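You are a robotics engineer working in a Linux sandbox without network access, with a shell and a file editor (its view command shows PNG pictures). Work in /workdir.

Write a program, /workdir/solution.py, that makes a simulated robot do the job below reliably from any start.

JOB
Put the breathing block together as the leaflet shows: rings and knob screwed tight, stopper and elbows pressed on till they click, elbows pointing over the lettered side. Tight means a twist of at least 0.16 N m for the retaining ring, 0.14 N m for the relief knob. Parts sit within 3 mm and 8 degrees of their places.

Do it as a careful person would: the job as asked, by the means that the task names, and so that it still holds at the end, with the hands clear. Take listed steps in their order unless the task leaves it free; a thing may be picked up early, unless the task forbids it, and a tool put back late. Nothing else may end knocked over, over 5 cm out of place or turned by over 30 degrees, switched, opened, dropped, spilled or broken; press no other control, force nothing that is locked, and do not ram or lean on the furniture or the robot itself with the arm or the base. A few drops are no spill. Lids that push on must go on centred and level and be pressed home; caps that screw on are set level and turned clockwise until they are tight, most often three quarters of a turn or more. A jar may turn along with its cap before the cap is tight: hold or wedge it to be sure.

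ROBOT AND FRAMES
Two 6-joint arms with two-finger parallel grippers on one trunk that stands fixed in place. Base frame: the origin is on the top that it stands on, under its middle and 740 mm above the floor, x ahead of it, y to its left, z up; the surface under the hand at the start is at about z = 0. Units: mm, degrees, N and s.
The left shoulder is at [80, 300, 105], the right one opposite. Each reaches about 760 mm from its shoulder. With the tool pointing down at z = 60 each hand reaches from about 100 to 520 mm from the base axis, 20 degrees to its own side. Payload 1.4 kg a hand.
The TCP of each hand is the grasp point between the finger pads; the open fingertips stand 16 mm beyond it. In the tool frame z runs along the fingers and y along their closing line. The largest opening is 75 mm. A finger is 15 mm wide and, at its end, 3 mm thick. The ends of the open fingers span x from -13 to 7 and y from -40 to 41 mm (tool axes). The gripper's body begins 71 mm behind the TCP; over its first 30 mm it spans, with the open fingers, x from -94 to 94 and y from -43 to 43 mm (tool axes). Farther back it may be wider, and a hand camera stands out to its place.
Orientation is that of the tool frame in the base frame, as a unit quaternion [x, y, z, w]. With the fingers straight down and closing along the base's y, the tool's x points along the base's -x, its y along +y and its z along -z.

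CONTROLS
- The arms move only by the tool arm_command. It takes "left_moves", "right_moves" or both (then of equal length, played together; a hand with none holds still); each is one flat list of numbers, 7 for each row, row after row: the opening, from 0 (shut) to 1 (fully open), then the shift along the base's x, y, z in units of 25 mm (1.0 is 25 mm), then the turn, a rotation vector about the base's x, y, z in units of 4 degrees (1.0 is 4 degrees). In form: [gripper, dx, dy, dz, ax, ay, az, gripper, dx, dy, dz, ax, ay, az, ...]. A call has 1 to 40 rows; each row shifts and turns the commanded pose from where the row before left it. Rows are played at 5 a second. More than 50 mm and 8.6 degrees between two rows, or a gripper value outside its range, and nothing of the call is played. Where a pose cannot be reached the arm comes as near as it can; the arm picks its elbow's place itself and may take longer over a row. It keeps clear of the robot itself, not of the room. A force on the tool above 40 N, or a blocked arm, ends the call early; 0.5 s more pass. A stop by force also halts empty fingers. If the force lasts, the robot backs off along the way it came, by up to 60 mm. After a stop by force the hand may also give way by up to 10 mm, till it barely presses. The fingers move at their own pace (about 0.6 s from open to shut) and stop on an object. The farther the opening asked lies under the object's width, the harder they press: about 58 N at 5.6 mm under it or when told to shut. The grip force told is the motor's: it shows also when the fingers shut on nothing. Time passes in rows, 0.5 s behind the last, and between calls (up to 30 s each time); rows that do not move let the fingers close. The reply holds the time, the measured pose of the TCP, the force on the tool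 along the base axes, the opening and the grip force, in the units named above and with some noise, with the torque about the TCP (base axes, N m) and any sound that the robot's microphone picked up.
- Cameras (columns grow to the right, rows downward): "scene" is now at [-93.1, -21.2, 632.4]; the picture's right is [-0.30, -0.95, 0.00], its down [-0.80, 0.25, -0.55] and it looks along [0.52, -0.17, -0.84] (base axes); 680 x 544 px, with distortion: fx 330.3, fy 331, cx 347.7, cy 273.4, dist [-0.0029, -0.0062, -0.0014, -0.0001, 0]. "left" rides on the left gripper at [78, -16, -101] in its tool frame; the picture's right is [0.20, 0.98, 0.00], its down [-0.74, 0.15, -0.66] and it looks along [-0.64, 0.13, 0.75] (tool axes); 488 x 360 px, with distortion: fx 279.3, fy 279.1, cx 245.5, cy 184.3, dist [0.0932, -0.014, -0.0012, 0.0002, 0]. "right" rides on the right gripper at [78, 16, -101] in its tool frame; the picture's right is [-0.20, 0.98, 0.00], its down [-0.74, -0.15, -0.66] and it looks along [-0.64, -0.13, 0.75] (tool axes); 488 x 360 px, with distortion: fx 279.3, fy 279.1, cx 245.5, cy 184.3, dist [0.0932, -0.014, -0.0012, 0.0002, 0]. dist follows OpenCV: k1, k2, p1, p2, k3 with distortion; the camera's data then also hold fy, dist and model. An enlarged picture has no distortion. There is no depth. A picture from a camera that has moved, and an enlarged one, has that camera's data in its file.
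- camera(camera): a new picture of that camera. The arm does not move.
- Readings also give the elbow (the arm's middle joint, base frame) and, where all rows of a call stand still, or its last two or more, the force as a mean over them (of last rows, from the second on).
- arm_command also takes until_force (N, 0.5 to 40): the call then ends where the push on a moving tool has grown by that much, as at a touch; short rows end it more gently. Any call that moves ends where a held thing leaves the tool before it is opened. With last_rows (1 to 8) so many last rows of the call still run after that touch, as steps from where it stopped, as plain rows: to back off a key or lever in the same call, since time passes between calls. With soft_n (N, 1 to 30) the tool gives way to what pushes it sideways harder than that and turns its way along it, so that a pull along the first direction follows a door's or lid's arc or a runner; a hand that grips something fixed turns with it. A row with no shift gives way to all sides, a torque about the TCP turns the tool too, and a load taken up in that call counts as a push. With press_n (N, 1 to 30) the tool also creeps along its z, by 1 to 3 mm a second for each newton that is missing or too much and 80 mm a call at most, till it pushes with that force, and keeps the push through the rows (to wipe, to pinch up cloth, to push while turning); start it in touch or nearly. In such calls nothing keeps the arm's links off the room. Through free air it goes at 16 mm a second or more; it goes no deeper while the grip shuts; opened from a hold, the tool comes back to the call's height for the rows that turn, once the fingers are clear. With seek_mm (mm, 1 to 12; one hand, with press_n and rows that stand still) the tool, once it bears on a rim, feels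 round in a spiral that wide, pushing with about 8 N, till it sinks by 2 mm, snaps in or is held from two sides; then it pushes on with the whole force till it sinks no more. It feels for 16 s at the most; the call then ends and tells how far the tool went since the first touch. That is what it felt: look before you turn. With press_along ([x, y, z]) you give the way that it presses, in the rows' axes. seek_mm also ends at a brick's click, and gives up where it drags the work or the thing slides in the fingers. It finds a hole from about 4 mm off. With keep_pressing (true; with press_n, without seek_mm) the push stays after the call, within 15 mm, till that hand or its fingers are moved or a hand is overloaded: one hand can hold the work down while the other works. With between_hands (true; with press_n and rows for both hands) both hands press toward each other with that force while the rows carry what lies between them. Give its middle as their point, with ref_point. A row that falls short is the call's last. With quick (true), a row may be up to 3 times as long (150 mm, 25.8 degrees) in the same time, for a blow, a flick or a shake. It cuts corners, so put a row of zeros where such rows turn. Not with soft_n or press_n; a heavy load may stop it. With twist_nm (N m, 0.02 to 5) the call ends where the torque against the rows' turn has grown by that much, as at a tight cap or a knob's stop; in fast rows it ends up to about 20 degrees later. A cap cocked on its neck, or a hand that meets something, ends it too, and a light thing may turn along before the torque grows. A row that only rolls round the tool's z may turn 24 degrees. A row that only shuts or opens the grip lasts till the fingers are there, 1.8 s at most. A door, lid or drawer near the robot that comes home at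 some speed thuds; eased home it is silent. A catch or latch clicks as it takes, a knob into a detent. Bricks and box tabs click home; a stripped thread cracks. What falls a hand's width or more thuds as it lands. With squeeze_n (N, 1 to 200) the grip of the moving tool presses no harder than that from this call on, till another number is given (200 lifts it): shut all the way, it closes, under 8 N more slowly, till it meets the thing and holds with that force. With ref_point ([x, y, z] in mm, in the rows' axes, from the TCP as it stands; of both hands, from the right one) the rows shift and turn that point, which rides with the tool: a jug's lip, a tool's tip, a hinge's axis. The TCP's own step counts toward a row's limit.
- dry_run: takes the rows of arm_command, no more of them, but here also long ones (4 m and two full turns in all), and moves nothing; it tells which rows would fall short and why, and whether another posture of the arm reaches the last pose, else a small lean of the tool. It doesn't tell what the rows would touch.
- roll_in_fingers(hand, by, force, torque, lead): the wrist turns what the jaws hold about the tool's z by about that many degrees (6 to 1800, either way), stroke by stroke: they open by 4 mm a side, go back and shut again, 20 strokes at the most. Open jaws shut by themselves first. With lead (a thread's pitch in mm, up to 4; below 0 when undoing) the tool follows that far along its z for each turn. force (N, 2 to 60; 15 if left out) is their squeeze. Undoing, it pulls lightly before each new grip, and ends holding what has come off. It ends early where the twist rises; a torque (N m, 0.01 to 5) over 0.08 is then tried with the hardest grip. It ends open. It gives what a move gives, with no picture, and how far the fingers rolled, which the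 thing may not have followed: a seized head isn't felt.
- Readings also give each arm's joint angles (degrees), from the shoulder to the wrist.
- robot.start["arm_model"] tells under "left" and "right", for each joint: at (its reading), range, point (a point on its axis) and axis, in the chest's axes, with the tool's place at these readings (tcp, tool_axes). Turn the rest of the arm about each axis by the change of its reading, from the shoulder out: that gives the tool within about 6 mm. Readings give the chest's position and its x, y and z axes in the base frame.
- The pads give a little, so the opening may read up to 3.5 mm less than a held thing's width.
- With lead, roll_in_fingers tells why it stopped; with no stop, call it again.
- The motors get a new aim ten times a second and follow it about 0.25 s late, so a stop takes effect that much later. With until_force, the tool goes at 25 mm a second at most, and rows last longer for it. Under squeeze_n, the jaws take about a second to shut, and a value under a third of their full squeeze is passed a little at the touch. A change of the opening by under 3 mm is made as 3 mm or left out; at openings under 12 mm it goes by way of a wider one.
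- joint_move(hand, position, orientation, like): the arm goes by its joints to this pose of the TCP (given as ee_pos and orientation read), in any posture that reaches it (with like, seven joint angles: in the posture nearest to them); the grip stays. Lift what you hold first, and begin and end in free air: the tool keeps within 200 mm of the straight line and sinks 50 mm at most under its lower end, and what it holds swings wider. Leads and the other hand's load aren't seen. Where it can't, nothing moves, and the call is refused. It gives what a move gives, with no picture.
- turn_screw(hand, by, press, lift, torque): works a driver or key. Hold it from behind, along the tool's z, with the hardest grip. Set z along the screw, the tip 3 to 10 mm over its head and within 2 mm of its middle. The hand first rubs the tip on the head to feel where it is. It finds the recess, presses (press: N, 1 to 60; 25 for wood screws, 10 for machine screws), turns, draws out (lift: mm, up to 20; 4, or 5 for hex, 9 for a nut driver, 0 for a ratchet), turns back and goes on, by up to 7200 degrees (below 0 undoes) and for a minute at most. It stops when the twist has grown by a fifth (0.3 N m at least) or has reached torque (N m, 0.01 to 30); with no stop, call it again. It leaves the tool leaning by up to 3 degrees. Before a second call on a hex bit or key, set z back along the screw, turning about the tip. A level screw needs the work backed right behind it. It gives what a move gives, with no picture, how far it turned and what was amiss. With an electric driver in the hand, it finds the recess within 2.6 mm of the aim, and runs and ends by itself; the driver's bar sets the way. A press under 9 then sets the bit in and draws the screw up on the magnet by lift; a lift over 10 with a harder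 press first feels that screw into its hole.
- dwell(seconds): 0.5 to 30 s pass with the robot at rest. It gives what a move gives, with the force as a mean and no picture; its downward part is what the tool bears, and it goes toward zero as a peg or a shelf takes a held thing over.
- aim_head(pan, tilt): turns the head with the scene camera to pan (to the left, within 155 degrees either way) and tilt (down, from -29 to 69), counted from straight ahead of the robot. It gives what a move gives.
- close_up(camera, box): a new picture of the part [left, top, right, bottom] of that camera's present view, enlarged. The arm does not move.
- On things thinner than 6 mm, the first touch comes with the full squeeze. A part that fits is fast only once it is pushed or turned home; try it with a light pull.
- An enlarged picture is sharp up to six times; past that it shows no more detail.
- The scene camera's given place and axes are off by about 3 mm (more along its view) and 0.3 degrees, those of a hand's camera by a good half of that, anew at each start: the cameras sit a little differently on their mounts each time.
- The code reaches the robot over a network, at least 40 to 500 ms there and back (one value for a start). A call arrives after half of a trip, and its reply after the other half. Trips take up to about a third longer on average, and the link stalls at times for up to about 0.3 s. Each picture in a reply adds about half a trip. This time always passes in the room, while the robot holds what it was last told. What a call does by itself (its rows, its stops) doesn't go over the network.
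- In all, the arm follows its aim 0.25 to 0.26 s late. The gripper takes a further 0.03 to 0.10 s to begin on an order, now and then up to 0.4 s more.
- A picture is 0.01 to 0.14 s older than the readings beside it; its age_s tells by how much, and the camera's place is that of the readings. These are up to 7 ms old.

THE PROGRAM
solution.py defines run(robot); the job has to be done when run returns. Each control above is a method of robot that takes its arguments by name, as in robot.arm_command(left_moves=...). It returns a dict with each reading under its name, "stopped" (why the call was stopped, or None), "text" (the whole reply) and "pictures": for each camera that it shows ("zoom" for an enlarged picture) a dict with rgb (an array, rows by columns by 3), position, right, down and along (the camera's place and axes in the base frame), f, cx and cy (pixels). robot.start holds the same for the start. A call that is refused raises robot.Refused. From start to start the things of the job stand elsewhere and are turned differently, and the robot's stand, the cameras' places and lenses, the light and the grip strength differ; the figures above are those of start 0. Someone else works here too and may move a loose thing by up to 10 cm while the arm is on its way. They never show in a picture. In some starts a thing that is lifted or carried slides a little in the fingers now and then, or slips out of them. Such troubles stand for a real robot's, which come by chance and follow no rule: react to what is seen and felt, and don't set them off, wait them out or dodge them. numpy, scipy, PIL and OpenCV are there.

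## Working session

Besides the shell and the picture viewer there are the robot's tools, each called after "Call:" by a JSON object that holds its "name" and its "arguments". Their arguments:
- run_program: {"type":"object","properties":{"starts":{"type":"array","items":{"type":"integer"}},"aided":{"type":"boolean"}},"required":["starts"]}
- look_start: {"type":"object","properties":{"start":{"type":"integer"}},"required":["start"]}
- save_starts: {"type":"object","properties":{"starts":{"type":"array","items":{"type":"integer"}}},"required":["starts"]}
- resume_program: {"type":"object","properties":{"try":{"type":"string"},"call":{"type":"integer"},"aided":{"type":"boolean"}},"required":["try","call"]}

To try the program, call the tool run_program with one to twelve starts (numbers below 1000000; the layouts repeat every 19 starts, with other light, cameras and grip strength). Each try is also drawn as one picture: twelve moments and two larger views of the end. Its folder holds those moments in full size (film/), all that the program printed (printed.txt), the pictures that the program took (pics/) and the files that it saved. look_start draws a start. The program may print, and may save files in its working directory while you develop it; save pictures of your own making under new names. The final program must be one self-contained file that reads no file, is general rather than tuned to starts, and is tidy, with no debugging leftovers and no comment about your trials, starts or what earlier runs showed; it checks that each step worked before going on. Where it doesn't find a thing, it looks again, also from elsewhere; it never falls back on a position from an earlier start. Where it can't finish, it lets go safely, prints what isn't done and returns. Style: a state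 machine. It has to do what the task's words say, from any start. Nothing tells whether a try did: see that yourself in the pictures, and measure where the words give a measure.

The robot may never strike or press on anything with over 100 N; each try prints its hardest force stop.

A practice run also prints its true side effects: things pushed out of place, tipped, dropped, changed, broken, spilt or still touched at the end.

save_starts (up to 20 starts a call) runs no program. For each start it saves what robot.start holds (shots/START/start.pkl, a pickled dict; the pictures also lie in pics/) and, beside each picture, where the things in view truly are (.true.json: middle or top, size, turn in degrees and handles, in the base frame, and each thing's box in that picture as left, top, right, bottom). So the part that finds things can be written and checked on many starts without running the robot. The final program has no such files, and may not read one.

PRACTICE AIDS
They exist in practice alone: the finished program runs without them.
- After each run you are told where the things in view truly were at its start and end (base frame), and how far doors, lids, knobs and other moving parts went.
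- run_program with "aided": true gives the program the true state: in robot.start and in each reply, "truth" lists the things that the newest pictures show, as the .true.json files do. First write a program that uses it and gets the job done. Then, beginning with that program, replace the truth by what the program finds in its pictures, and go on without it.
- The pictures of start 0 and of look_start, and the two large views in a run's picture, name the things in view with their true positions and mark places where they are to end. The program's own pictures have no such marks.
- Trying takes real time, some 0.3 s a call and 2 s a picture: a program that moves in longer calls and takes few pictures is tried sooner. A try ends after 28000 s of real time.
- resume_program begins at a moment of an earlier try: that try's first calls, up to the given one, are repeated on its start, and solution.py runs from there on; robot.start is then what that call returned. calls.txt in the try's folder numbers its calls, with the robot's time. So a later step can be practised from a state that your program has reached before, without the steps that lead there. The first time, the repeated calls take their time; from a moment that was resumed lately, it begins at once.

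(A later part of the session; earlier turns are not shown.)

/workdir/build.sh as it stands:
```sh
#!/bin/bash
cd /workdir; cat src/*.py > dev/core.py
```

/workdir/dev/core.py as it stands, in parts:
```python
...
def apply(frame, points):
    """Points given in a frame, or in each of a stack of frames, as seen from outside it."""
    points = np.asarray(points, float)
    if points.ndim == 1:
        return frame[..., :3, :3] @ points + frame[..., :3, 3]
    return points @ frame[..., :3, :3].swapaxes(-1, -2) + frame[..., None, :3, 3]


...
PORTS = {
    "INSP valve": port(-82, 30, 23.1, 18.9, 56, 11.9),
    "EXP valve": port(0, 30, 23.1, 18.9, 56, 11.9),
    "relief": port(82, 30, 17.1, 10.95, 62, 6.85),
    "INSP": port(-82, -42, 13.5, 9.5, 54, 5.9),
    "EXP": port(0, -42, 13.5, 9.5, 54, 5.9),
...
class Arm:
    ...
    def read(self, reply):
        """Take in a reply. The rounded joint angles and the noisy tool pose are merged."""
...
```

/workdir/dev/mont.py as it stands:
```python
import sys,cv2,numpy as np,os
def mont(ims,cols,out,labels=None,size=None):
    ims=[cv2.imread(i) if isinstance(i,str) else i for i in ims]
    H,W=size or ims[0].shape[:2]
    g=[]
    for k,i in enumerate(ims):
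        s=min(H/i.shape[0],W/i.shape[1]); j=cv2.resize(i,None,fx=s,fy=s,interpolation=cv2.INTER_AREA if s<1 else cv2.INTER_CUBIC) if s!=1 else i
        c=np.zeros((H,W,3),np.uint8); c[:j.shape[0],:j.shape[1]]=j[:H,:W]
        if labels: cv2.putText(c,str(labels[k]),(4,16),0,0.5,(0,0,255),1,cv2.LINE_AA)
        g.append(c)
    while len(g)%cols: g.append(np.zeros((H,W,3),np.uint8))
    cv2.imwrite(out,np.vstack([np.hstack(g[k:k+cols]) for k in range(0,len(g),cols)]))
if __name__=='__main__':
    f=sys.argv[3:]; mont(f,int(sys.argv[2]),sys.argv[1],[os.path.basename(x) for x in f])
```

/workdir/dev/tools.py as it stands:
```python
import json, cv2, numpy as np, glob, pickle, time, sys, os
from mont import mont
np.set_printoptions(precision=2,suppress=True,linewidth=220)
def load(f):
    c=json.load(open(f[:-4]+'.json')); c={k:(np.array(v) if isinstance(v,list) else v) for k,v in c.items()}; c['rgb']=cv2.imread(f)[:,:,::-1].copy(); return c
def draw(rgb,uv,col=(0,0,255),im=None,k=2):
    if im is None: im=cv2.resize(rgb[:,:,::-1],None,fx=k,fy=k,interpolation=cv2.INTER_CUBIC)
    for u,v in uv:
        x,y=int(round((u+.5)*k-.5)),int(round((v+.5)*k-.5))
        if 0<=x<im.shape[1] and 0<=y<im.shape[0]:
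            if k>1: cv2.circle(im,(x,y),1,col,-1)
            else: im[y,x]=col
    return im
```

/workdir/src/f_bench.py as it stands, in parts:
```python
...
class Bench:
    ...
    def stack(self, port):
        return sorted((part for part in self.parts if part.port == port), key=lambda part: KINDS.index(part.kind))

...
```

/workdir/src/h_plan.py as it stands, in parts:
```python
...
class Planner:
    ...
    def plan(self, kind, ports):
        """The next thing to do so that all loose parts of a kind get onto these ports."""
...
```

```bash
cd /workdir && cat src/f_bench.py src/g_survey.py
```

```text
# ---------------------------------------------------------------------------------- the bench

@dataclass(eq=False)
class Part:
    kind: Kind
    place: np.ndarray
    merit: float = 1.0      # how clearly it was seen, about 1 for a good sighting
    port: str = None        # set once it is mounted
    hidden: bool = False    # only a hand camera has seen it

    @property
    def middle(self):
        return apply(self.place, self.kind.middle)

    @property
    def lean(self):
        """By how much it has fallen over about its y axis, or zero if it stands."""
        lean = np.degrees(np.arctan2(-self.place[2, 0], self.place[2, 2]))
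        return lean if abs(lean) > 45 else 0.0

    @property
    def turn_doubt(self):
        """The likely error of its yaw, if the yaw shows."""
        return 0 if self.kind.round and abs(self.place[2, 2]) > 0.9 else 8

    def posts(self):
        """Upright cylinders that enclose the part, each as x, y, top and radius."""
        profile, slope = self.kind.body.profile, np.sin(np.radians(lean_of(self.place)))
        levels, posts = self.kind.height * np.array([0, 0.25, 0.65, 1]), []
        for low, high in zip(levels, levels[1:]):
            radius, ends = profile[profile[:, 1] > low, 0].max(), apply(self.place, np.outer((low, high), Z))
            posts.append((*ends[:, :2].mean(0), ends[:, 2].max() + radius * slope, radius + slope))
        if not self.kind.round:
            posts += [(*apply(self.place @ SPOUT.place, Z * way) + Z * SPOUT.radius, 13) for way in (20, 30)]
        return posts


def box_distance(frame, points, half):
    """Level distance of points from a rectangle, negative inside it."""
    beyond = abs(apply(inv(frame), points)[..., :2]) - half
    return norm(np.maximum(beyond, 0), axis=-1) + np.minimum(beyond.max(-1), 0)


def table_grid(step):
    return np.mgrid[80:760:step, -780:781:step, 0:1].reshape(3, -1).T.astype(float)


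class Bench:
    """Where things are, as last seen."""

    def __init__(self, feet):
        self.feet = feet
        self.block = self.leaflet = None
        self.trays, self.parts = [], []

    def ground(self, point):
        if box_distance(self.block, point, BLOCK_HALF) < 0:
            return BLOCK_TOP
        return TRAY_FLOOR * any(box_distance(tray, point, TRAY_HALF) < 0 for tray in self.trays)

    def seat_of(self, kind, port):
        return self.block @ PORTS[port].place @ along(Z, kind.rest)

    def is_home(self, part, port):
        off = inv(self.seat_of(part.kind, port)) @ part.place
        return norm(off[:3, 3]) < 2.8 and lean_of(off) < 7 and (part.kind.round or abs(yaw_of(off)) < 7)

    def set_block(self, block):
        self.block = block
        for part in self.parts:
            if part.port:
                part.place = self.seat_of(part.kind, part.port)

    def loose(self, kind):
        return [part for part in self.parts if part.kind is kind and not part.port]

    def stack(self, port):
        return sorted((part for part in self.parts if part.port == port), key=lambda part: KINDS.index(part.kind))

    def open_steps(self):
        """What is still to be mounted, and where, in the leaflet's order."""
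        done = [(part.kind, part.port) for part in self.parts]
        return [(kind, port) for kind in KINDS for port in kind.ports if (kind, port) not in done]

    def lacking(self, merit=0):
        """The kinds of which too few have been seen so clearly."""
        return [kind for kind in KINDS
                if sum(part.kind is kind and part.merit > merit for part in self.parts) < len(kind.ports)]

    def covers(self, without=None):
        return [Placed(part.kind.shape, part.place) for part in self.parts if part is not without]

    def behind_leaflet(self, point):
        if self.leaflet is None:
            return False
        x, y, _ = apply(inv(self.leaflet), point)
        return y > 0 and abs(x) < LEAFLET_HALF + 0.3 * y

    def distance(self, points, without=()):
        """Distance of points from the nearest thing that rises from the table or from the floor of a tray."""
        shape, points = points.shape[:-1], points.reshape(-1, 3)
        x, y, z = np.float32(points.T.copy())
        gap = np.maximum(box_distance(self.block, points, BLOCK_HALF), z - BLOCK_TOP)
        for tray in self.trays:
            gap = np.minimum(gap, np.maximum(abs(box_distance(tray, points, TRAY_HALF) + 2) - 2, z - TRAY_TOP))
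        if self.leaflet is not None:
            across, back, _ = apply(inv(self.leaflet), points).T
            before = (z * LEAFLET_TOP[1] - back * LEAFLET_TOP[2]) / norm(LEAFLET_TOP)
            gap = np.minimum(gap, np.max([abs(across) - LEAFLET_HALF, z - LEAFLET_TOP[2], before], axis=0) - 4)
        posts = [(*foot[:2, 3], 400, 55) for foot in self.feet]
        posts += [(*apply(self.block @ port.place, Z * port.top), port.radius) for port in PORTS.values()]
        posts += [post for part in self.parts if part not in without for post in part.posts()]
        for post_x, post_y, top, radius in np.float32(posts):
            gap = np.minimum(gap, np.maximum(np.sqrt((x - post_x) ** 2 + (y - post_y) ** 2) - radius, z - top))
        return gap.reshape(shape)


# ---------------------------------------------------------------------------------- finding things

def sight(view, guess, doubt, step=1.5, peaks=1):
    """Fit a guessed part in a picture. Doubt gives its likely error in shift and in turn about x and y."""
    kind = guess.kind
    fit = view.locate(kind.shape, guess.place, (*doubt, guess.turn_doubt)[:6], kind.middle, step, peaks)
    return Part(kind, fit.place, view.support(kind.shape, fit.place, kind.tint, step) / kind.clarity)


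class Survey:
    """Keeps the bench up to date from pictures."""
    SURE, PRESUMED, DOUBTFUL = 0.78, 0.7, 0.6       # merits of a sighting

    def __init__(self, robot, bench):
        self.robot, self.bench = robot, bench
        self.scene, self.views = None, []
        self.mistakes = []      # sightings that a close look did not bear out

    def update(self):
        """Look for everything where it was, then ever more widely for what is not there."""
        bench, self.views = self.bench, []
        if not self.furniture_stands():
            self.find_furniture()
        self.keep_best([self.confirm(part) for part in bench.parts])
        for kind in bench.lacking(self.SURE):
            self.keep_best(bench.parts + self.perched(kind))
        self.find_parts(self.views)
        if bench.lacking():
            seen = len(self.views)
            for spot in table_grid(130):
                if min(norm(spot - thing[:3, 3]) for thing in [bench.block, *bench.trays]) < 330:
                    self.view_of(spot)
            self.find_parts(self.views[seen:])

    def view_of(self, point, border=40):
        """An enlarged picture of the scene camera that shows a point."""
        for view in self.views:
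            if view.shows(view.pixels(point), border):
                return view
        reply = self.robot.close_up(camera="scene", box=self.scene.box_round(point, 185))
        self.views.append(View(reply["pictures"]["zoom"]))
        return self.views[-1]

    def furniture_stands(self):
        """Whether the block and the trays are about where they were."""
        bench = self.bench
        if bench.block is None:
            return False
        block = self.fit_block(self.view_of(bench.block[:3, 3], 200), bench.block, 3)
        if block.score < 0.25:
            return False
        bench.set_block(block.place)
        return all(self.view_of(tray[:3, 3], 200).locate(TRAY_MAT, tray, (2, 2, 1, 0, 0, 1), Z * 10, 5).score > 0.2
                   for tray in bench.trays)

    def fit_block(self, view, guess, doubt):
        mounted = [Placed(part.kind.shape, PORTS[part.port].place @ along(Z, part.kind.rest))
                   for part in self.bench.parts if part.port]
        guess = pose(guess[:3, 3] * (1, 1, 0), Z * yaw_of(guess))
        return view.locate(Shape(BLOCK_RIM, BLOCK, *mounted), guess, (doubt, doubt, 0, 0, 0, 2), Z * BLOCK_TOP, 4, 1)

    def find_furniture(self):
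        """Turn the head till the block is about in the middle of its picture, and find the trays and the leaflet."""
        bench, pans = self.bench, [self.robot.start["head pan, tilt"][0], 0, -40, 40]
        for _ in range(7):
            pan = pans.pop(0) if pans else 0
            self.robot.aim_head(pan=float(pan), tilt=55)
            self.scene, self.views = View(self.robot.camera(camera="scene")["pictures"]["scene"]), []
            trays = self.find_trays()
            block = self.find_block(trays)
            if block.score > 0.3:
                facing = bearing(block.place[:3, 3] - self.scene.eye)
                if abs(facing - pan) > 8:
                    pans.insert(0, facing)
                    continue
                bench.set_block(block.place)
                bench.trays, bench.leaflet = trays, self.find_leaflet()
                for thing in (bench.block, *trays):
                    self.view_of(thing[:3, 3], 200)
                bench.set_block(self.fit_block(self.views[0], bench.block, 2).place)
                return
        raise Setback("the block is not to be seen")

    def find_trays(self):
        view, spots, trays = self.scene, table_grid(12), []
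        pixels = view.pixels(spots + Z * TRAY_FLOOR)
        green = view.sample(cv2.blur(np.float32(view.tinted(MINT)), (61, 61)), pixels) > 0.25
        for guess in view.search(TRAY_MAT, spots[green], np.arange(0, 180, 4), MINT) if green.any() else ():
            if all(norm(guess[:3, 3] - tray[:3, 3]) > 240 for tray in trays):
                fit = view.locate(TRAY_MAT, guess, (6, 6, 0, 0, 0, 2), Z * 10, 8)
                trays += [fit.place] if fit.score > 0.3 else []
            if len(trays) == 2:
                break
        return trays

    def find_block(self, trays):
        spots = table_grid(12)
        for tray in trays:
            spots = spots[box_distance(tray, spots, TRAY_HALF) > 50]
        guesses = islice(self.scene.search(BLOCK_RIM, spots, np.arange(0, 180, 4)), 12)
        return max((self.fit_block(self.scene, guess @ about(Z, turn), 6) for guess, turn in product(guesses, (0, 180))),
                   key=lambda fit: fit.score)

    def find_leaflet(self):
        spots = table_grid(12)
        spots = spots[norm(spots - self.bench.block[:3, 3], axis=1) < 450]
        fit = max((self.scene.locate(LEAFLET, guess, (8, 8, 1, 0.5, 0.5, 2), LEAFLET_TOP / 2, 12, 1)
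                   for guess in islice(self.scene.search(LEAFLET, spots, np.arange(-150, -29, 4)), 8)),
                  key=lambda fit: fit.score)
        return fit.place if fit.score > 0.22 else None

    def confirm(self, part):
        """Look for a part at its known place. One that cannot be seen well is presumed there till it is seen elsewhere."""
        bench = self.bench
        if part.port and (part.kind.joint != "loose" or bench.stack(part.port)[-1] is not part):
            return Part(part.kind, part.place, np.inf, part.port)
        view = self.view_of(part.middle)
        if bench.ground(part.middle) == BLOCK_TOP:
            view = view.covered([Placed(BLOCK, bench.block), *bench.covers(part)])
        seen = sight(view, part, (2, 2, 0.3, 0.3, 0.3))
        if part.port or (part.hidden and seen.merit < self.PRESUMED):
            return Part(part.kind, part.place, max(seen.merit, self.PRESUMED), part.port, part.hidden)
        return seen

    def perched(self, kind):
        """Sightings of a kind on the ports that await it."""
        bench, found = self.bench, []
        for port in kind.ports:
            if next((step[0] for step in bench.open_steps() if step[1] == port), None) is kind:
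                seat = bench.seat_of(kind, port)
                view = self.view_of(seat[:3, 3]).covered([Placed(BLOCK, bench.block)])
                part = max((sight(view, Part(kind, along(Z, rise) @ seat), (slack, slack, 3, 3 * slack, 3 * slack))
                            for rise, slack in ((0, 0.5), (7, 1.5), (kind.entry - kind.rest, 3))),
                           key=lambda part: part.merit)
                part.port = port if kind.joint == "loose" and bench.is_home(part, port) else None
                found.append(part)
        return found

    def find_parts(self, views, hidden=False):
        """Search pictures for the kinds that are lacking: first standing, then fallen over."""
        for fallen in (False, True):
            found = [part for view, kind in product(views, self.bench.lacking(self.SURE))
                     for part in self.spot(view, kind, fallen)]
            for part in found:
                part.hidden = hidden
            self.keep_best(self.bench.parts + found)

    def spot(self, view, kind, fallen):
        """Sightings of a kind anywhere in a picture."""
        bench, tried = self.bench, []
        stances = [along(Z, TRAY_FLOOR) @ stance for stance in kind.stances(fallen)]
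        tries = min(len(stances), 4)
        for match in view.scan(kind.shape, stances, kind.middle, kind.tint, 2.5):
            middle = apply(match.place, kind.middle)
            for level in (BLOCK_TOP, TRAY_FLOOR, 0):
                spot = view.on_level(view.pixels(middle), middle[2] - TRAY_FLOOR + level)
                if bench.ground(spot) == level:
                    break
            guess = Part(kind, pose(spot - middle) @ match.place)
            if (bench.behind_leaflet(spot) or bench.distance(spot, bench.parts) < 0
                    or any(part.merit > self.SURE and self.clash(guess, part) for part in bench.parts)
                    or sum(norm(spot - part.middle) < 15 for part in tried) >= tries):
                continue
            tried.append(sight(view, guess, (2, 2, 0.3, 0.5, 0.5)))
            if len(tried) == 4 * tries:
                break
        return tried

    @staticmethod
    def clash(one, other):
        """Whether two sightings would fill the same room."""
        if one.kind is not other.kind and (one.port in other.kind.ports or other.port in one.kind.ports):
            return False
        return norm(one.middle[:2] - other.middle[:2]) < 0.8 * (one.kind.radius + other.kind.radius)

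    def keep_best(self, sightings):
        """Keep the clearest sightings, as many of each kind as the kit has."""
        def credit(part):
            return part.merit - 0.12 * sum(part.kind is wrong.kind and norm(change(part.place, wrong.place)) < 8
                                           for wrong in self.mistakes)

        kept = []
        for part in sorted(sightings, key=credit, reverse=True):
            if (credit(part) > self.DOUBTFUL and not any(self.clash(part, other) for other in kept)
                    and sum(other.kind is part.kind for other in kept) < len(part.kind.ports)):
                kept.append(part)
        self.bench.parts = kept
```

```bash
cd /workdir && cat src/h_plan.py tmp/pl1.py
```

```text
# ---------------------------------------------------------------------------------- planning

YAWS, TILTS = np.arange(0, 360, 10), np.arange(-50, 56, 5)
HOVER = 22          # of the fingertips over a part before it is gripped, and of a part over its port
SLACK = 13          # by which the fingers open wider than a part


def gripper_points(opening):
    """Points on the outside of the gripper, in the tool frame."""
    points = [(x, opening / 2 + y, z) for x, z in ((7.2, 12.6), (0, 14.5), (-7, 16.5)) for y in (0, 3)]
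    for z, far, thickness in ((6, -12, 4), (-1, -15, 5), (-8, -21, 6), (-15, -28, 8), (-23, -35, 11),
                              (-31, -42, 14), (-44, -67, 20), (-58, -94, 30)):
        points += [(x, opening / 2 + y, z) for x in np.linspace(8, far, 2 - far // 30) for y in (0, thickness)]
    points += [(x, y, z) for x in (-94, -44, 12) for y in (14, 43) for z in (-62, -120, -180)]
    points += [(x, y, z) for x in (40, 63, 94) for y in (10, 32) for z in (-84, -118)]
    return np.r_[points, np.multiply(points, (1, -1, 1))]


def grip_width(part):
    return 2 * part.kind.radius if abs(part.lean) > 115 else part.kind.width


def grip_turns(part):
    """The bearings of the hand, counted from a part's yaw, at which the fingers fit round it."""
    if 0 < abs(part.lean) < 160:
        return np.array([0, 180])
    return YAWS if part.kind.round else np.array([-90, 75, 90, 105])


def grasp(part, turn, tilt):
    """The tool pose that grips a part, or a stack of them."""
    kind, point = part.kind, apply(part.place, Z * part.kind.hold)
    if part.lean:
        point = apply(part.place, Z * (kind.hold + 3 if abs(part.lean) < 115 else 3))
        point[2] = max(point[2] - 8, lowest(kind, part.place) + 2.5)
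    turn, tilt = np.broadcast_arrays(turn, tilt)
    corner = 7.3 * abs(np.sin(np.radians(tilt - 15)))       # by which the fingertip's lower corner leads
    return pose(point + np.multiply.outer(corner, Z)) @ hand(yaw_of(part.place) + turn, tilt) @ pose(-TIP)


def lowest(kind, place):
    radii, heights = kind.body.profile.T
    return place[2, 3] + (heights * place[2, 2] - radii * norm(place[2, :2])).min()


def stroke_lengths(costs):
    """For each of the yaws, through how many degrees the hand can turn clockwise from it."""
    free = np.array([np.roll(costs < np.inf, steps, 0) for steps in range(1, 22)])
    return 10 * free.cumprod(0).sum(0)


@dataclass
class Plan:
    """An arm takes a part, to mount it on a port or else to stand it in a handier place."""
    cost: float
    arm: Arm = None
    part: Part = None
    turn: float = 0
    tilt: float = 0
    port: str = None
    stand: np.ndarray = None


class Planner:
    """Weighs hand poses by how near they come to things and to the arm's limits."""
    RELAY = 5       # the cost of handling a part once more

    def __init__(self, bench, arms):
        self.bench, self.arms = bench, arms
        self.random, self.variety = np.random.default_rng(0), 0

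    def strain(self, arm, tools, opening, rise, without):
        """Cost of each tool pose, to be reached from straight above. It is infinite where that can't be done."""
        joints = arm.joints_for(tools)
        room = np.minimum(leeway(joints), leeway(arm.joints_for(along(Z, rise) @ tools)))
        costs, able = np.full(room.shape, np.inf), room > 1.5
        if able.any():
            shell = gripper_points(opening)
            points, reach = apply(tools[able], shell), norm(shell[:, ::2] - TIP[::2], axis=1)
            floor = min(self.bench.ground(tools[able][0, :3, 3]), TRAY_FLOOR)
            gaps = np.minimum(self.bench.distance(points, without), points[..., 2] - floor + 99 * (reach < 30))
            gaps -= 0.04 * reach
            gaps = np.stack([gaps[:, reach < 30].min(1), gaps[:, reach >= 30].min(1)])
            costs[able] = (np.where(gaps > 0, 8 * np.exp(-gaps / 4), np.inf).sum(0) + 4 * np.exp(-room[able] / 6)
                           + ((joints[able][:, 4:] / (50, 130)) ** 2).sum(1))
        return costs + self.variety * self.random.random(costs.shape)

    def grip_costs(self, arm, part, place=None):
        """Costs by turn and tilt of the hand at a part, or at another place of that part."""
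        there = part if place is None else Part(part.kind, place)
        rise = part.kind.height - part.kind.hold + HOVER
        return self.strain(arm, grasp(there, grip_turns(there)[:, None], TILTS), grip_width(there) + SLACK, rise, [part])

    def port_costs(self, arm, part, port, tools):
        """Costs of tool poses, listed by yaw, that hold a part at home on its port."""
        kind = part.kind
        costs = self.strain(arm, tools, kind.width + 9, kind.entry - kind.rest + 13, [part, *self.bench.stack(port)])
        if kind.joint == "screw":
            strokes = stroke_lengths(costs)
            costs = np.where(strokes >= 40, 0.3 * costs + 500 / (strokes + 1), np.inf)
        return costs

    def mount_costs(self, arm, part, port):
        """Costs by turn and tilt of mounting a part."""
        home = Part(part.kind, self.bench.seat_of(part.kind, port))
        costs = self.port_costs(arm, part, port, grasp(home, grip_turns(home)[:, None], TILTS))
        costs += ((TILTS - 5) / 14) ** 2
        return costs.min(0, keepdims=True) if part.kind.round else costs

    def plan(self, kind, ports):
        """The next thing to do so that all loose parts of a kind get onto these ports."""
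        parts, direct = self.bench.loose(kind), {}
        picks = {(arm, part): self.grip_costs(arm, part) for arm, part in product(self.arms, parts)}
        mounts = {(arm, part, port): self.mount_costs(arm, part, port)
                  for arm, part, port in product(self.arms, parts, ports)}
        for (arm, part, port), mount in mounts.items():
            costs = picks[arm, part] + (np.inf if part.lean else mount)
            turn, tilt = np.unravel_index(costs.argmin(), costs.shape)
            direct[arm, part, port] = Plan(costs.min(), arm, part, grip_turns(part)[turn], TILTS[tilt], port)

        def with_the_rest(plan):
            rest = [other.cost for other in direct.values() if other.part is not plan.part and other.port != plan.port]
            return min(plan.cost, 1000) + 0.9 * min([25, *rest])

        best = min(direct.values(), key=with_the_rest)
        if best.cost > 2 * self.RELAY:
            relays = [self.relay(part, {arm: picks[arm, part] for arm in self.arms},
                                 {arm: np.min([mounts[arm, part, port] for port in ports], 0) for arm in self.arms})
                      for part in parts]
            best = min(best, *relays, key=lambda plan: plan.cost)
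        return best

    def relay(self, part, picks, mounts):
        """The best way to stand a part upright where it can be gripped well for mounting."""
        best, kind = Plan(np.inf), part.kind
        taker = min(self.arms, key=lambda arm: mounts[arm].min())
        for giver in (arm for arm in self.arms if picks[arm].min() < np.inf):
            turns = grip_turns(part)
            upright_tilts = TILTS + part.lean * np.sign(np.cos(np.radians(turns)))[:, None]
            still_leaning = abs(wrapped(upright_tilts[..., None] - TILTS))
            for spot, yaw in product(self.free_spots(part, giver, taker), YAWS[:1] if kind.round else YAWS[::3]):
                stand = pose(spot, Z * yaw)
                put = self.grip_costs(giver, part, stand)
                onward = ((put if taker is giver else self.grip_costs(taker, part, stand)) + mounts[taker]).min()
                put = put.min(0) if kind.round or part.lean else put[:, None]
                costs = picks[giver][..., None] + put + self.lean_cost(still_leaning) + (TILTS / 40) ** 2
                turn, tilt, _ = np.unravel_index(costs.argmin(), costs.shape)
                if costs.min() + onward + self.RELAY < best.cost:
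                    best = Plan(costs.min() + onward + self.RELAY, giver, part, turns[turn], TILTS[tilt], stand=stand)
        return best

    @staticmethod
    def lean_cost(degrees):
        return degrees / 2 + (degrees / 6) ** 2

    def free_spots(self, part, giver, taker):
        """Roomy places on the trays, or on the table between the things and the arms, near to both arms."""
        bench = self.bench
        hull = cv2.convexHull(np.float32([thing[:2, 3] for thing in (bench.block, *bench.trays, *bench.feet)]))
        spots = np.array([spot + Z * bench.ground(spot) for spot in table_grid(20) if spot[0] > 130])
        spots = spots[[z == TRAY_FLOOR or (z == 0 and cv2.pointPolygonTest(hull, (x, y), False) > 0) for x, y, z in spots]]
        room = bench.distance(spots, [part]) - part.kind.radius
        costs = np.where(room > 15, 20 * np.exp(-room / 25) + (spots[:, 2] == 0), np.inf)
        for arm in (giver, taker):
            costs += ((norm(spots - arm.foot[:3, 3], axis=1) - 310) / 120) ** 4
        for _ in range(4):
            spot = spots[costs.argmin()]
            if costs.min() < np.inf:
                yield spot
            costs[norm(spots - spot, axis=1) < 70] = np.inf

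    def outlooks(self, arm, point, count):
        """Joint angles, as unlike as may be, from which the hand's camera sees a point from well clear of things."""
        yaw, tilt, distance = self.random.uniform((-100, -15, 180), (100, 30, 460), (2000, 3)).T
        tools = hand(bearing(point - arm.foot[:3, 3]) + yaw, tilt)
        tools[:, :3, 3] = point - (tools @ arm.mount @ along(Z, distance))[:, :3, 3]
        joints = arm.joints_for(tools)
        able = np.flatnonzero((leeway(joints) > 3) & (tools[:, 2, 3] > 125))
        able = able[self.bench.distance(apply(tools[able], gripper_points(FULL_OPENING))).min(1, initial=99) > 45]
        joints = joints[able[np.argsort(distance[able])[:45]]]
        chosen = list(joints[:1])
        while 0 < len(chosen) < count:
            chosen.append(joints[norm((joints[:, None] - chosen) / (8, 10, 15, 10, 12, 50), axis=2).min(1).argmax()])
        return sorted(chosen, key=lambda angles: angles[5])
import sys; sys.path.insert(0,'dev')
from core import *
from tools import *
class R: start=pickle.load(open('shots/0/start.pkl','rb'))
def benches():
    F=pickle.load(open('tmp/furn.pkl','rb')); C=pickle.load(open('tmp/cands1.pkl','rb')); B={}
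    for s in (3,4,9,13): B[s]=(F[s][1],F[s][0],F[s][2],[(k,P,m,None) for s2,f,k,P,m,kept in C if s2==s and kept])
    for f in sorted(glob.glob('runs/*/bench.pkl')):
        b=pickle.load(open(f,'rb'))[0]
        if len(b[3])==16 and not any(p[3] for p in b[3]): B[int(f.split('start')[1].split('/')[0])%19]=b
    return B
if __name__=='__main__':
  B=benches()
  for s in list(map(int,sys.argv[1:])) or sorted(B):
    j=Job(R); b=j.bench; b.block,b.trays,b.leaflet,ps=B[s]; b.parts=[Part(KINDS[k],P,m,port) for k,P,m,port in ps]; o=[]; t0=time.time()
    for it in range(45):
        st=b.open_steps()
        if not st: break
        k=st[0][0]; p=j.planner.plan(k,[q for kk,q in st if kk is k])
        if p.cost==np.inf:
            o.append('!!!NO '+k.name); q=b.loose(k)[0]; q.port=st[0][1]; b.set_block(b.block); continue
        o.append('%s%s%s%d:%.0f'%(p.part.kind.name.split()[1][:4],'>' if p.port else '~',p.arm.side[0].upper(),p.tilt,p.cost))
        if p.port: p.part.port=p.port; b.set_block(b.block)
        else: p.part.place=p.stand
    print(s,'%ds'%(time.time()-t0),' '.join(o),flush=True)
```

```bash
cd /workdir && cat src/i_job.py
```

```text
# ---------------------------------------------------------------------------------- the job

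State = Enum("State", "SURVEY CALIBRATE SEARCH CHOOSE APPROACH GRASP SET_DOWN CARRY ALIGN INSERT SCREW PRESS "
                      "RELEASE CHECK RECOVER FINISH DONE")


class Job:
    """The state machine. Each state is a method that returns the next state, or raises a Setback."""
    SEEN = 0.5                      # least merit of a part in a close look
    TOUCH, SHOVE = 5.5, 33          # upward force that tells a touch, and the most that a press fit is given
    SNUG, TIGHT = 0.13, 0.33        # twists as read, which have the joints' friction in them
    PITCH, THREAD = 2.4, 7.3        # of the screw caps, and how far over their rest they meet the thread
    NUDGES = ((0, 0), (0, 0), (1.3, 0), (-1.3, 0), (0, 1.3), (0, -1.3))
    SETBACKS_A_STEP = 10

    def __init__(self, robot):
        self.arms = [Arm(robot, side) for side in ("left", "right")]
        self.bench = Bench([arm.foot for arm in self.arms])
        self.surveyor, self.planner = Survey(robot, self.bench), Planner(self.bench, self.arms)
        self.plan = self.arm = self.part = None
        self.held = None        # pose of the gripped part in the tool frame
        self.hover = None       # height at which the lowered tool is clear of things again
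        self.block = None       # the block as the working hand sees it
        self.spin = 0           # yaw of the gripped part on its port
        self.misses = self.setbacks = 0
        self.sought, self.fewest_open = [], np.inf

    def run(self):
        state = State.SURVEY
        while state is not State.DONE:
            try:
                state = getattr(self, state.name.lower())()
            except Setback as setback:
                print(f"{state.name}: {setback}")
                self.setbacks += 1
                state = State.RECOVER if self.setbacks < 2 * self.SETBACKS_A_STEP else State.FINISH

    # ------------------------------------------------------------------ looking round and choosing

    def survey(self):
        for arm in self.arms:
            arm.park()
        if self.setbacks > self.SETBACKS_A_STEP:
            return State.FINISH
        self.surveyor.update()
        return State.CHOOSE if all(arm.calibrated for arm in self.arms) else State.CALIBRATE

    def calibrate(self):
        """Learn where an arm truly is, from how its camera sees the block in several postures."""
        arm, block = next(arm for arm in self.arms if not arm.calibrated), self.bench.block
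        looks = []
        for joints in self.planner.outlooks(arm, apply(block, Z * 50), 6):
            if looks:
                arm.go(sweep([arm.wanted, (arm.wanted + joints) / 2 + RISE, joints]))
            else:
                arm.travel(joints)
                arm.find_mount()
            looks.append((arm.joints, arm.backlash, arm.tool, arm.look(self.bench.covers())))
        for shift, turn, count in ((20, 3, 1), (6, 1.5, 3), (3, 1, 6), (2, 0.5, 6)):
            sightings = []
            for joints, backlash, tool, view in looks:
                guess = tool @ inv(arm.tool_at(joints, backlash=backlash)) @ block
                fit = view.locate(BLOCK, guess, (shift, shift, min(shift, 12), turn, turn, turn), Z * 50, 3, 3)
                sightings.append((fit.score, (joints, backlash, block @ inv(fit.place) @ tool)))
            sightings = [sighting for score, sighting in sorted(sightings, key=lambda s: -s[0])[:count] if score > 0.22]
            misses = arm.calibrate(sightings) if sightings else []
        if looks and (len(misses) < 4 or np.median(misses) > 1.5):
            arm.errors *= 0
            raise Setback(f"the {arm.side} hand does not see the block well")
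        arm.calibrated = True
        return State.SURVEY

    def search(self):
        """Look with the hand cameras for parts that the scene camera does not show."""
        bench = self.bench
        for thing, shift in product((*bench.trays, bench.block), (X * -90, X * 90)):
            point = thing[:3, 3] + shift
            arm = min(self.arms, key=lambda arm: abs(norm(point - arm.foot[:3, 3]) - 300))
            for joints in self.planner.outlooks(arm, point, 2) if bench.lacking() else ():
                arm.travel(joints)
                self.surveyor.find_parts([arm.look()], hidden=True)
            arm.park()
        return State.CHOOSE

    def choose(self):
        steps = self.bench.open_steps()
        if len(steps) < self.fewest_open:
            self.fewest_open, self.setbacks = len(steps), 0
        if not steps:
            return State.FINISH
        kind = steps[0][0]
        lacking, sought, self.sought = self.bench.lacking(), self.sought, self.bench.lacking()
        if lacking and lacking != sought:
            return State.SEARCH
        if not self.bench.loose(kind):
            self.setbacks += 3
            raise Setback(f"no {kind.name} is to be seen")
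        self.planner.variety = max(self.setbacks - 1, 0)
        self.plan = self.planner.plan(kind, [port for other, port in steps if other is kind])
        if self.plan.cost == np.inf:
            raise Setback(f"no hand can get at the {kind.name}")
        self.arm, self.part = self.plan.arm, self.plan.part
        return State.APPROACH

    # ------------------------------------------------------------------ taking a part

    def approach(self):
        rise = self.rise() + HOVER
        self.arm.opening = min(grip_width(self.part) + 2 * SLACK, FULL_OPENING)
        self.arm.travel(self.arm.joints_for(self.at_part(rise)))
        self.hover = self.arm.goal[2, 3]
        self.see_part((5, 5, 2, 1, 1))
        self.arm.opening = min(grip_width(self.part) + SLACK, FULL_OPENING)
        self.arm.move(self.at_part(self.rise() + 3))
        self.see_part((1.5, 1.5, 1, 0.3, 0.3))
        return State.GRASP

    def grasp(self):
        arm, part = self.arm, self.part
        for rise in (self.rise() - 4, 3, 0):
            arm.move(self.at_part(rise), 5, free=False)
            if rise > 3 and arm.force[2] > self.TOUCH:
                raise Setback(f"the fingers met something beside the {part.kind.name}")
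        arm.grip(0, 20)
        held = inv(arm.tool) @ part.place
        axis = held[:3, 2] * (1, 0, 1)
        self.held = pose(held[:3, 3] * (1, 0, 1)) @ aligning(held[:3, 2], axis / norm(axis)) @ pose(-held[:3, 3]) @ held
        self.feel_held()
        arm.move(along(Z, self.hover - arm.goal[2, 3]) @ arm.goal, 8)
        self.see_held()
        self.hover, self.misses = None, 0
        return State.CARRY if self.plan.port else State.SET_DOWN

    def set_down(self):
        """Stand the gripped part on its planned spot, as nearly upright as the hand can."""
        arm, kind, stand = self.arm, self.part.kind, self.plan.stand
        tools = hand(YAWS[:, None] + 0 * TILTS, TILTS + (self.upright_tilt() + 2.5) % 5 - 2.5)
        places = tools @ self.held
        tools[..., :3, 3] = stand[:3, 3] - apply(places, kind.middle) * (1, 1, 0)
        tools[..., 2, 3] -= [lowest(kind, place) for place in places[0]]
        costs = self.planner.strain(arm, tools, arm.width + SLACK, self.rise() + HOVER, [self.part])
        costs += self.planner.lean_cost(lean_of(places))
        if not kind.round:
            costs += (wrapped(bearing(places[..., 1]) - bearing(stand[:, 1])) / 6) ** 2
        if costs.min() == np.inf:
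            raise Setback(f"the {kind.name} can't be stood there")
        tool = tools[np.unravel_index(costs.argmin(), costs.shape)]
        arm.travel(arm.joints_for(along(Z, self.rise() + HOVER) @ tool))
        self.hover = arm.goal[2, 3]
        self.see_held()
        tool = along(Z, stand[2, 3] - lowest(kind, tool @ self.held)) @ tool
        arm.move(along(Z, 6) @ tool)
        unloaded = arm.force[2]
        for rise in np.arange(4, -7, -1.5):
            arm.move(along(Z, rise) @ tool, free=False)
            if arm.force[2] > max(unloaded + 2.5, 3.5):
                break
        self.part.place, self.part.hidden = along(Z, stand[2, 3] - lowest(kind, tool @ self.held)) @ tool @ self.held, False
        self.let_go()
        self.setbacks += 0.5
        print(f"The {kind.name} is set down for a new grip.")
        return State.SURVEY

    # ------------------------------------------------------------------ mounting it

    def carry(self):
        arm, kind = self.arm, self.part.kind
        self.block, spins = self.bench.block, YAWS if kind.round else np.array([0, -2, 2])
        costs = self.planner.port_costs(arm, self.part, self.plan.port, self.at_port(kind.rest, spins))
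        if costs.min() == np.inf:
            raise Setback(f"the {kind.name} can't be mounted in this grip")
        self.spin = spins[np.argmin(costs + (0 if kind.round else abs(spins)))]
        arm.travel(arm.joints_for(self.at_port(kind.entry + 13)))
        self.hover = arm.goal[2, 3]
        self.see_block()
        self.see_held()
        return State.ALIGN

    def align(self):
        """Come down over the port in steps, measuring the port and the part anew after each."""
        for gap in (7, 3):
            self.arm.move(self.at_port(self.part.kind.entry + gap), 6)
            self.see_held()
            self.see_block()
        off = norm(self.foot()[:2])
        if off > 3:
            return self.try_again(f"the {self.part.kind.name} is {off:.0f} mm off its port")
        return State.INSERT

    def insert(self):
        """Lower the part till it is all but home, or till it stands on something."""
        arm, kind = self.arm, self.part.kind
        tips = apply(self.at_port(0), gripper_points(0))[:, 2].min()
        end = {"loose": max(kind.rest + 1, PORTS[self.plan.port].top + 1.5 - tips),
               "screw": kind.rest + self.THREAD + 1, "press": kind.rest + 5}[kind.joint]
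        height = kind.entry + 3
        for stage in np.linspace(kind.entry - 3.5, min(end, kind.entry - 4), 2 + int((kind.entry - end) / 8)):
            arm.go(arm.joints_for(self.at_port(np.linspace(height, stage, 5)[1:])), free=False)
            height = stage
            if arm.force[2] > self.TOUCH or self.foot()[2] > height + 3:
                if self.foot()[2] < end + 1.5:
                    break
                return self.try_again(f"the {kind.name} stands {self.foot()[2] - kind.rest:.0f} mm high")
        return {"loose": State.RELEASE, "screw": State.SCREW, "press": State.PRESS}[kind.joint]

    def screw(self):
        """Turn the cap clockwise under a light push, stroke by stroke, till it is tight."""
        arm, kind = self.arm, self.part.kind
        self.misses, first, turned, snug = 0, self.spin, 0, 0
        tools = self.at_port(kind.rest, first + YAWS)
        stroke = stroke_lengths(self.planner.strain(arm, tools, kind.width + 9, self.THREAD,
                                                    [self.part, *self.bench.stack(self.plan.port)]))[0]

        def height(angle):
            return kind.rest + np.maximum(self.THREAD - self.PITCH * angle / 360, 0)

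        while turned < 2000:
            arm.grip(0, 40)
            self.feel_held()
            while first - self.spin < max(stroke, 30):
                angles = np.linspace(0, min(7 if snug else 70, max(stroke, 30) - first + self.spin), 2 if snug else 12)[1:]
                stopped = arm.follow(arm.joints_for(self.at_port(height(turned + angles) - 2, self.spin - angles)),
                                     **({} if snug else {"twist_nm": 0.15}))
                angle = wrapped(self.spin - yaw_of(inv(self.block) @ arm.goal @ self.held))
                self.spin, turned = self.spin - angle, turned + max(angle, 3)
                if snug and arm.moment[2] > self.TIGHT:
                    print(f"The {kind.name} reads {arm.moment[2]:.2f} N m after {turned:.0f} degrees.")
                    arm.move(self.at_port(self.foot()[2], yaw_of(inv(self.block) @ arm.tool @ self.held)), free=False)
                    return State.RELEASE
                snug = 8 if stopped or arm.moment[2] > self.SNUG else max(snug - 1, 0)
                if first - self.spin > stroke - 1:
                    break
            arm.grip(kind.width + 10)
            spins = np.linspace(self.spin, first, 2 + int((first - self.spin) / 7.5))[1:]
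            arm.go(arm.joints_for(self.at_port(height(turned), spins)))
            self.spin = first
        raise Setback(f"the {kind.name} does not get tight")

    def press(self):
        """Push the part down with a hard grip till it clicks."""
        arm, kind = self.arm, self.part.kind
        arm.grip(0)
        for height in np.arange(kind.rest + 2, kind.rest - 40, -3):
            arm.move(self.at_port(height), free=False)
            clicked = arm.reply.get("heard") in ("snap", "click")
            if clicked or arm.force[2] > self.SHOVE:
                break
        arm.move(self.at_port(kind.rest), 4, free=False)
        if not clicked:
            return self.try_again(f"the {kind.name} did not click")
        return State.RELEASE

    def release(self):
        self.hover = max(self.hover, self.arm.goal[2, 3] + self.rise() + 5)
        self.let_go()
        return State.CHECK

    def check(self):
        """See whether the part sits where it should."""
        bench, part, port = self.bench, self.part, self.plan.port
        part.place = bench.seat_of(part.kind, port)
        self.see_block()
        home = Part(part.kind, self.block @ inv(bench.block) @ part.place)
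        view = self.arm.look([Placed(BLOCK, self.block), *bench.covers(part)], home.middle, part.kind.size + 12)
        seen = sight(view, home, (0.5, 0.5, 3, 2, 2), 1, 2)
        part.place = bench.block @ inv(self.block) @ seen.place
        if seen.merit < self.SEEN or not bench.is_home(part, port):
            raise Setback(f"the {part.kind.name} does not sit right on the {port} port")
        part.port = port
        print(f"The {part.kind.name} is on the {port} port.")
        return State.SURVEY

    # ------------------------------------------------------------------ setbacks and the end

    def recover(self):
        """Draw the hand back. A part that it still holds goes back to where it came from."""
        arm = self.arm
        if self.held is not None and arm.width > grip_width(self.part) - 5 and self.plan.cost < np.inf:
            spot = self.part.middle * (1, 1, 0)
            if self.bench.ground(spot) == BLOCK_TOP:
                spot = next(self.planner.free_spots(self.part, arm, arm)) * (1, 1, 0)
            self.plan = Plan(np.inf, stand=pose(spot + Z * self.bench.ground(spot), Z * yaw_of(self.part.place)))
            self.withdraw()
            return State.SET_DOWN
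        if self.held is not None:
            self.let_go()
        self.withdraw()
        return State.SURVEY

    def finish(self):
        steps = self.bench.open_steps()
        for kind, port in steps:
            print(f"Not done: the {kind.name} on the {port} port.")
        if not steps:
            print("The breathing block is put together.")
        return State.DONE

    # ------------------------------------------------------------------ helpers of the states

    def rise(self):
        """How far the fingertips reach down past the top of the part."""
        kind = self.part.kind
        return max(post[2] for post in self.part.posts()) - lowest(kind, self.part.place) - (
            2.5 if self.part.lean else kind.hold)

    def at_part(self, rise):
        return along(Z, rise) @ grasp(self.part, self.plan.turn, self.plan.tilt)

    def upright_tilt(self):
        """The tilt of the hand at which the gripped part is upright."""
        return np.degrees(np.arctan2(-self.held[0, 2], -self.held[2, 2]))

    def at_port(self, height, spin=None):
        """The tool pose that holds the part's foot at a height over its port. Each miss shifts the aim a little."""
        tool = (self.block @ PORTS[self.plan.port].place @ along(Z, height)
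                @ about(Z, self.spin if spin is None else spin) @ inv(self.held))
        return tool @ pose((*self.NUDGES[self.misses], 0))

    def foot(self):
        """Where the foot of the gripped part is, from the table under its port."""
        return (inv(self.block @ PORTS[self.plan.port].place) @ self.arm.tool @ self.held)[:3, 3]

    def try_again(self, trouble):
        if self.misses + 1 == len(self.NUDGES):
            raise Setback(trouble)
        print(f"Lifting to try again: {trouble}.")
        self.arm.move(along(Z, self.hover - self.arm.goal[2, 3]) @ self.arm.goal, 5)
        self.misses += 1
        self.see_held()
        return State.ALIGN

    def see_part(self, doubt):
        part = self.part
        covers = [Placed(BLOCK, self.bench.block), *self.bench.covers(part)]
        seen = sight(self.arm.look(covers, part.middle, part.kind.size + 2 * doubt[0] + 6), part, doubt, 1, 3)
        if seen.merit < self.SEEN:
            part.hidden = False
            self.surveyor.mistakes.append(copy(part))
            raise Setback(f"the {part.kind.name} is not where it was")
        part.place = seen.place

    def feel_held(self):
        if abs(self.arm.width + 1 - grip_width(self.part)) > 4:
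            raise Setback(f"the fingers are {self.arm.width:.0f} mm apart, which does not fit the {self.part.kind.name}")

    def see_held(self):
        """Measure how the part sits in the fingers. If it is not about where it was, it may have slid."""
        arm, kind = self.arm, self.part.kind
        self.feel_held()
        picture = arm.look((), apply(arm.tool @ self.held, kind.middle), kind.size + 10).picture
        view, guess = View(picture, arm.mount, [Fingers(arm.width)]), Part(kind, self.held)
        turn = 0 if kind.round else 2
        seen = sight(view, guess, (1.5, 0.8, 1.5, 0.5, 2, turn), 1, 2)
        slid = max((sight(view, Part(kind, changed(self.held, np.r_[0, 0, 0, Y * lean], Z * kind.hold)),
                          (4, 1, 5, 2, 6, 2 * turn), 1, 2) for lean in (-12, 0, 12)), key=lambda part: part.merit)
        seen = slid if slid.merit > 1.15 * seen.merit else seen
        if seen.merit < 0.7 * self.SEEN:
            raise Setback(f"the {kind.name} does not sit in the fingers as it should")
        self.held = seen.place

    def see_block(self):
        gripped = self.held is not None
        covers = self.bench.covers(self.part if gripped else None)
        covers += [Placed(self.part.kind.shape, self.arm.tool @ self.held)] if gripped else []
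        middle = apply(PORTS[self.plan.port].place, Z * 55)
        fit = self.arm.look(covers).locate(BLOCK, self.block, (2, 2, 0.7, 0.3, 0.3, 0.5), middle, 2.5)
        if fit.score < 0.22:
            raise Setback("the block is not where it was")
        self.block = fit.place

    def let_go(self):
        self.arm.grip(max(self.arm.width, grip_width(self.part)) + 9)
        self.held = None
        self.withdraw()

    def withdraw(self):
        """Go straight up from among the things."""
        hover, self.hover = self.hover, None
        if hover is not None:
            self.arm.move(along(Z, hover - self.arm.goal[2, 3]) @ self.arm.goal, 6)


def run(robot):
    Job(robot).run()
```

View /workdir/start0/pics/000_scene.png

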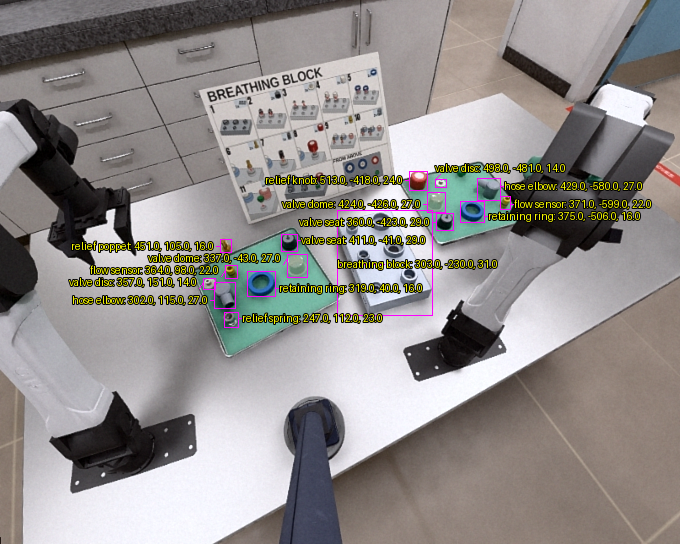

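```bash
cd /workdir && ls runs tmp dev pics | head -150; cat dev/tools.py; df -h . | tail -1
```

```text
dev:
__pycache__
core.py
dbg.py
ex.py
exp1.py
kin.py
mont.py
tools.py
vis.py

pics:

runs:
002_start0
003_start4
004_start4
005_start4
005_start5
006_start2
007_start4
008_start0
008_start1
008_start10
008_start13
008_start15
008_start16
008_start3
008_start4
008_start7
008_start9
009_start9
010_start2
010_start9
011_start9
012_start9
013_start9
014_start9
015_start12
016_start13
016_start15
016_start16
016_start2

tmp:
D.pkl
D2.pkl
G.pkl
G2.pkl
ba.py
ba2.py
ba3.py
cal.py
cal2.py
cal3.py
cal4.py
cal5.py
cands1.pkl
cands10.pkl
dome.py
fing.py
fing2.py
fing3.py
fing4.py
furn.pkl
kin2.py
lst.py
m.png
m2.png
map.py
ov.py
ov0.png
ov1.png
ov2.png
ov3.png
pl1.py
prof.py
prof2.py
prof3.py
rect.py
show.py
st2.py
st3.py
st4.py
st5.py
st6.py
steps.py
sv1.py
sv2.py
sv3.py
sv4.py
sv5.py
sv6.py
truth.pkl
import json, cv2, numpy as np, glob, pickle, time, sys, os
from mont import mont
np.set_printoptions(precision=2,suppress=True,linewidth=220)
def load(f):
    c=json.load(open(f[:-4]+'.json')); c={k:(np.array(v) if isinstance(v,list) else v) for k,v in c.items()}; c['rgb']=cv2.imread(f)[:,:,::-1].copy(); return c
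def draw(rgb,uv,col=(0,0,255),im=None,k=2):
    if im is None: im=cv2.resize(rgb[:,:,::-1],None,fx=k,fy=k,interpolation=cv2.INTER_CUBIC)
    for u,v in uv:
        x,y=int(round((u+.5)*k-.5)),int(round((v+.5)*k-.5))
        if 0<=x<im.shape[1] and 0<=y<im.shape[0]:
            if k>1: cv2.circle(im,(x,y),1,col,-1)
            else: im[y,x]=col
    return im
/dev/vda        252G  2.1G   80G   3% /
```

```bash
cd /workdir && python3 - <<'E'
import re
def sub(f,a,b):
    s=open(f).read(); assert s.count(a)==1,(f,a,s.count(a)); open(f,'w').write(s.replace(a,b))
sub('src/f_bench.py',"""        posts += [(*apply(self.block @ port.place, Z * port.top), port.radius) for port in PORTS.values()]
""","""        posts += [(*apply(self.block @ port.place, Z * port.top), port.radius)
                  for name, port in PORTS.items() if name not in without]
""")
sub('src/h_plan.py',"[part, *self.bench.stack(port)])","[part, port, *self.bench.stack(port)])")
sub('src/i_job.py',"[self.part, *self.bench.stack(self.plan.port)]","[self.part, self.plan.port, *self.bench.stack(self.plan.port)]")
E
cat > dev/ed.py <<'E'
def sub(f,a,b):
    import glob
    f=glob.glob('/workdir/src/%s_*.py'%f)[0] if len(f)==1 else f
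    s=open(f).read(); assert s.count(a)==1,(f,a,s.count(a)); open(f,'w').write(s.replace(a,b))
E
./build.sh && python3 tmp/pl1.py 3 4 9 13
```

```text
3 2s seat>R10:1 seat>R15:1 disc>R20:4 disc>R40:12 dome>R15:1 dome>R20:2 ring>R10:4 ring>R25:8 popp>R20:2 spri>R15:1 knob>R25:6 sens>R20:2 sens>L20:2 elbo>R20:5 elbo~R35:9 elbo>L25:3 stop~R50:20 stop>R10:1
4 2s seat>R10:1 seat>L10:1 disc>R10:1 disc>L15:2 dome>L10:1 dome>R15:1 ring>R5:3 ring>L5:3 popp>L15:1 spri>L15:1 knob>R20:7 sens>R10:1 sens~L45:16 sens>R10:1 elbo>L15:1 elbo>R10:2 stop>R10:3
9 2s seat>R10:1 seat>R15:1 disc>R15:1 disc>L15:1 dome>R10:1 dome>R20:1 ring>R5:4 ring>L15:6 popp>L15:1 spri>L15:2 knob>R5:3 sens>R10:1 sens>L15:1 elbo>L15:2 elbo>R10:3 stop>R15:2
13 2s seat>R10:1 seat>L10:1 disc>R15:1 disc>L15:2 dome>R10:1 dome>L15:1 ring>R5:3 ring>L5:4 popp~L20:178 popp>L10:0 spri>L10:1 knob>R5:5 sens>L10:1 sens~R-5:63 sens>R15:1 elbo>L10:3 elbo~R5:8 elbo>R15:1 stop>R15:1
```

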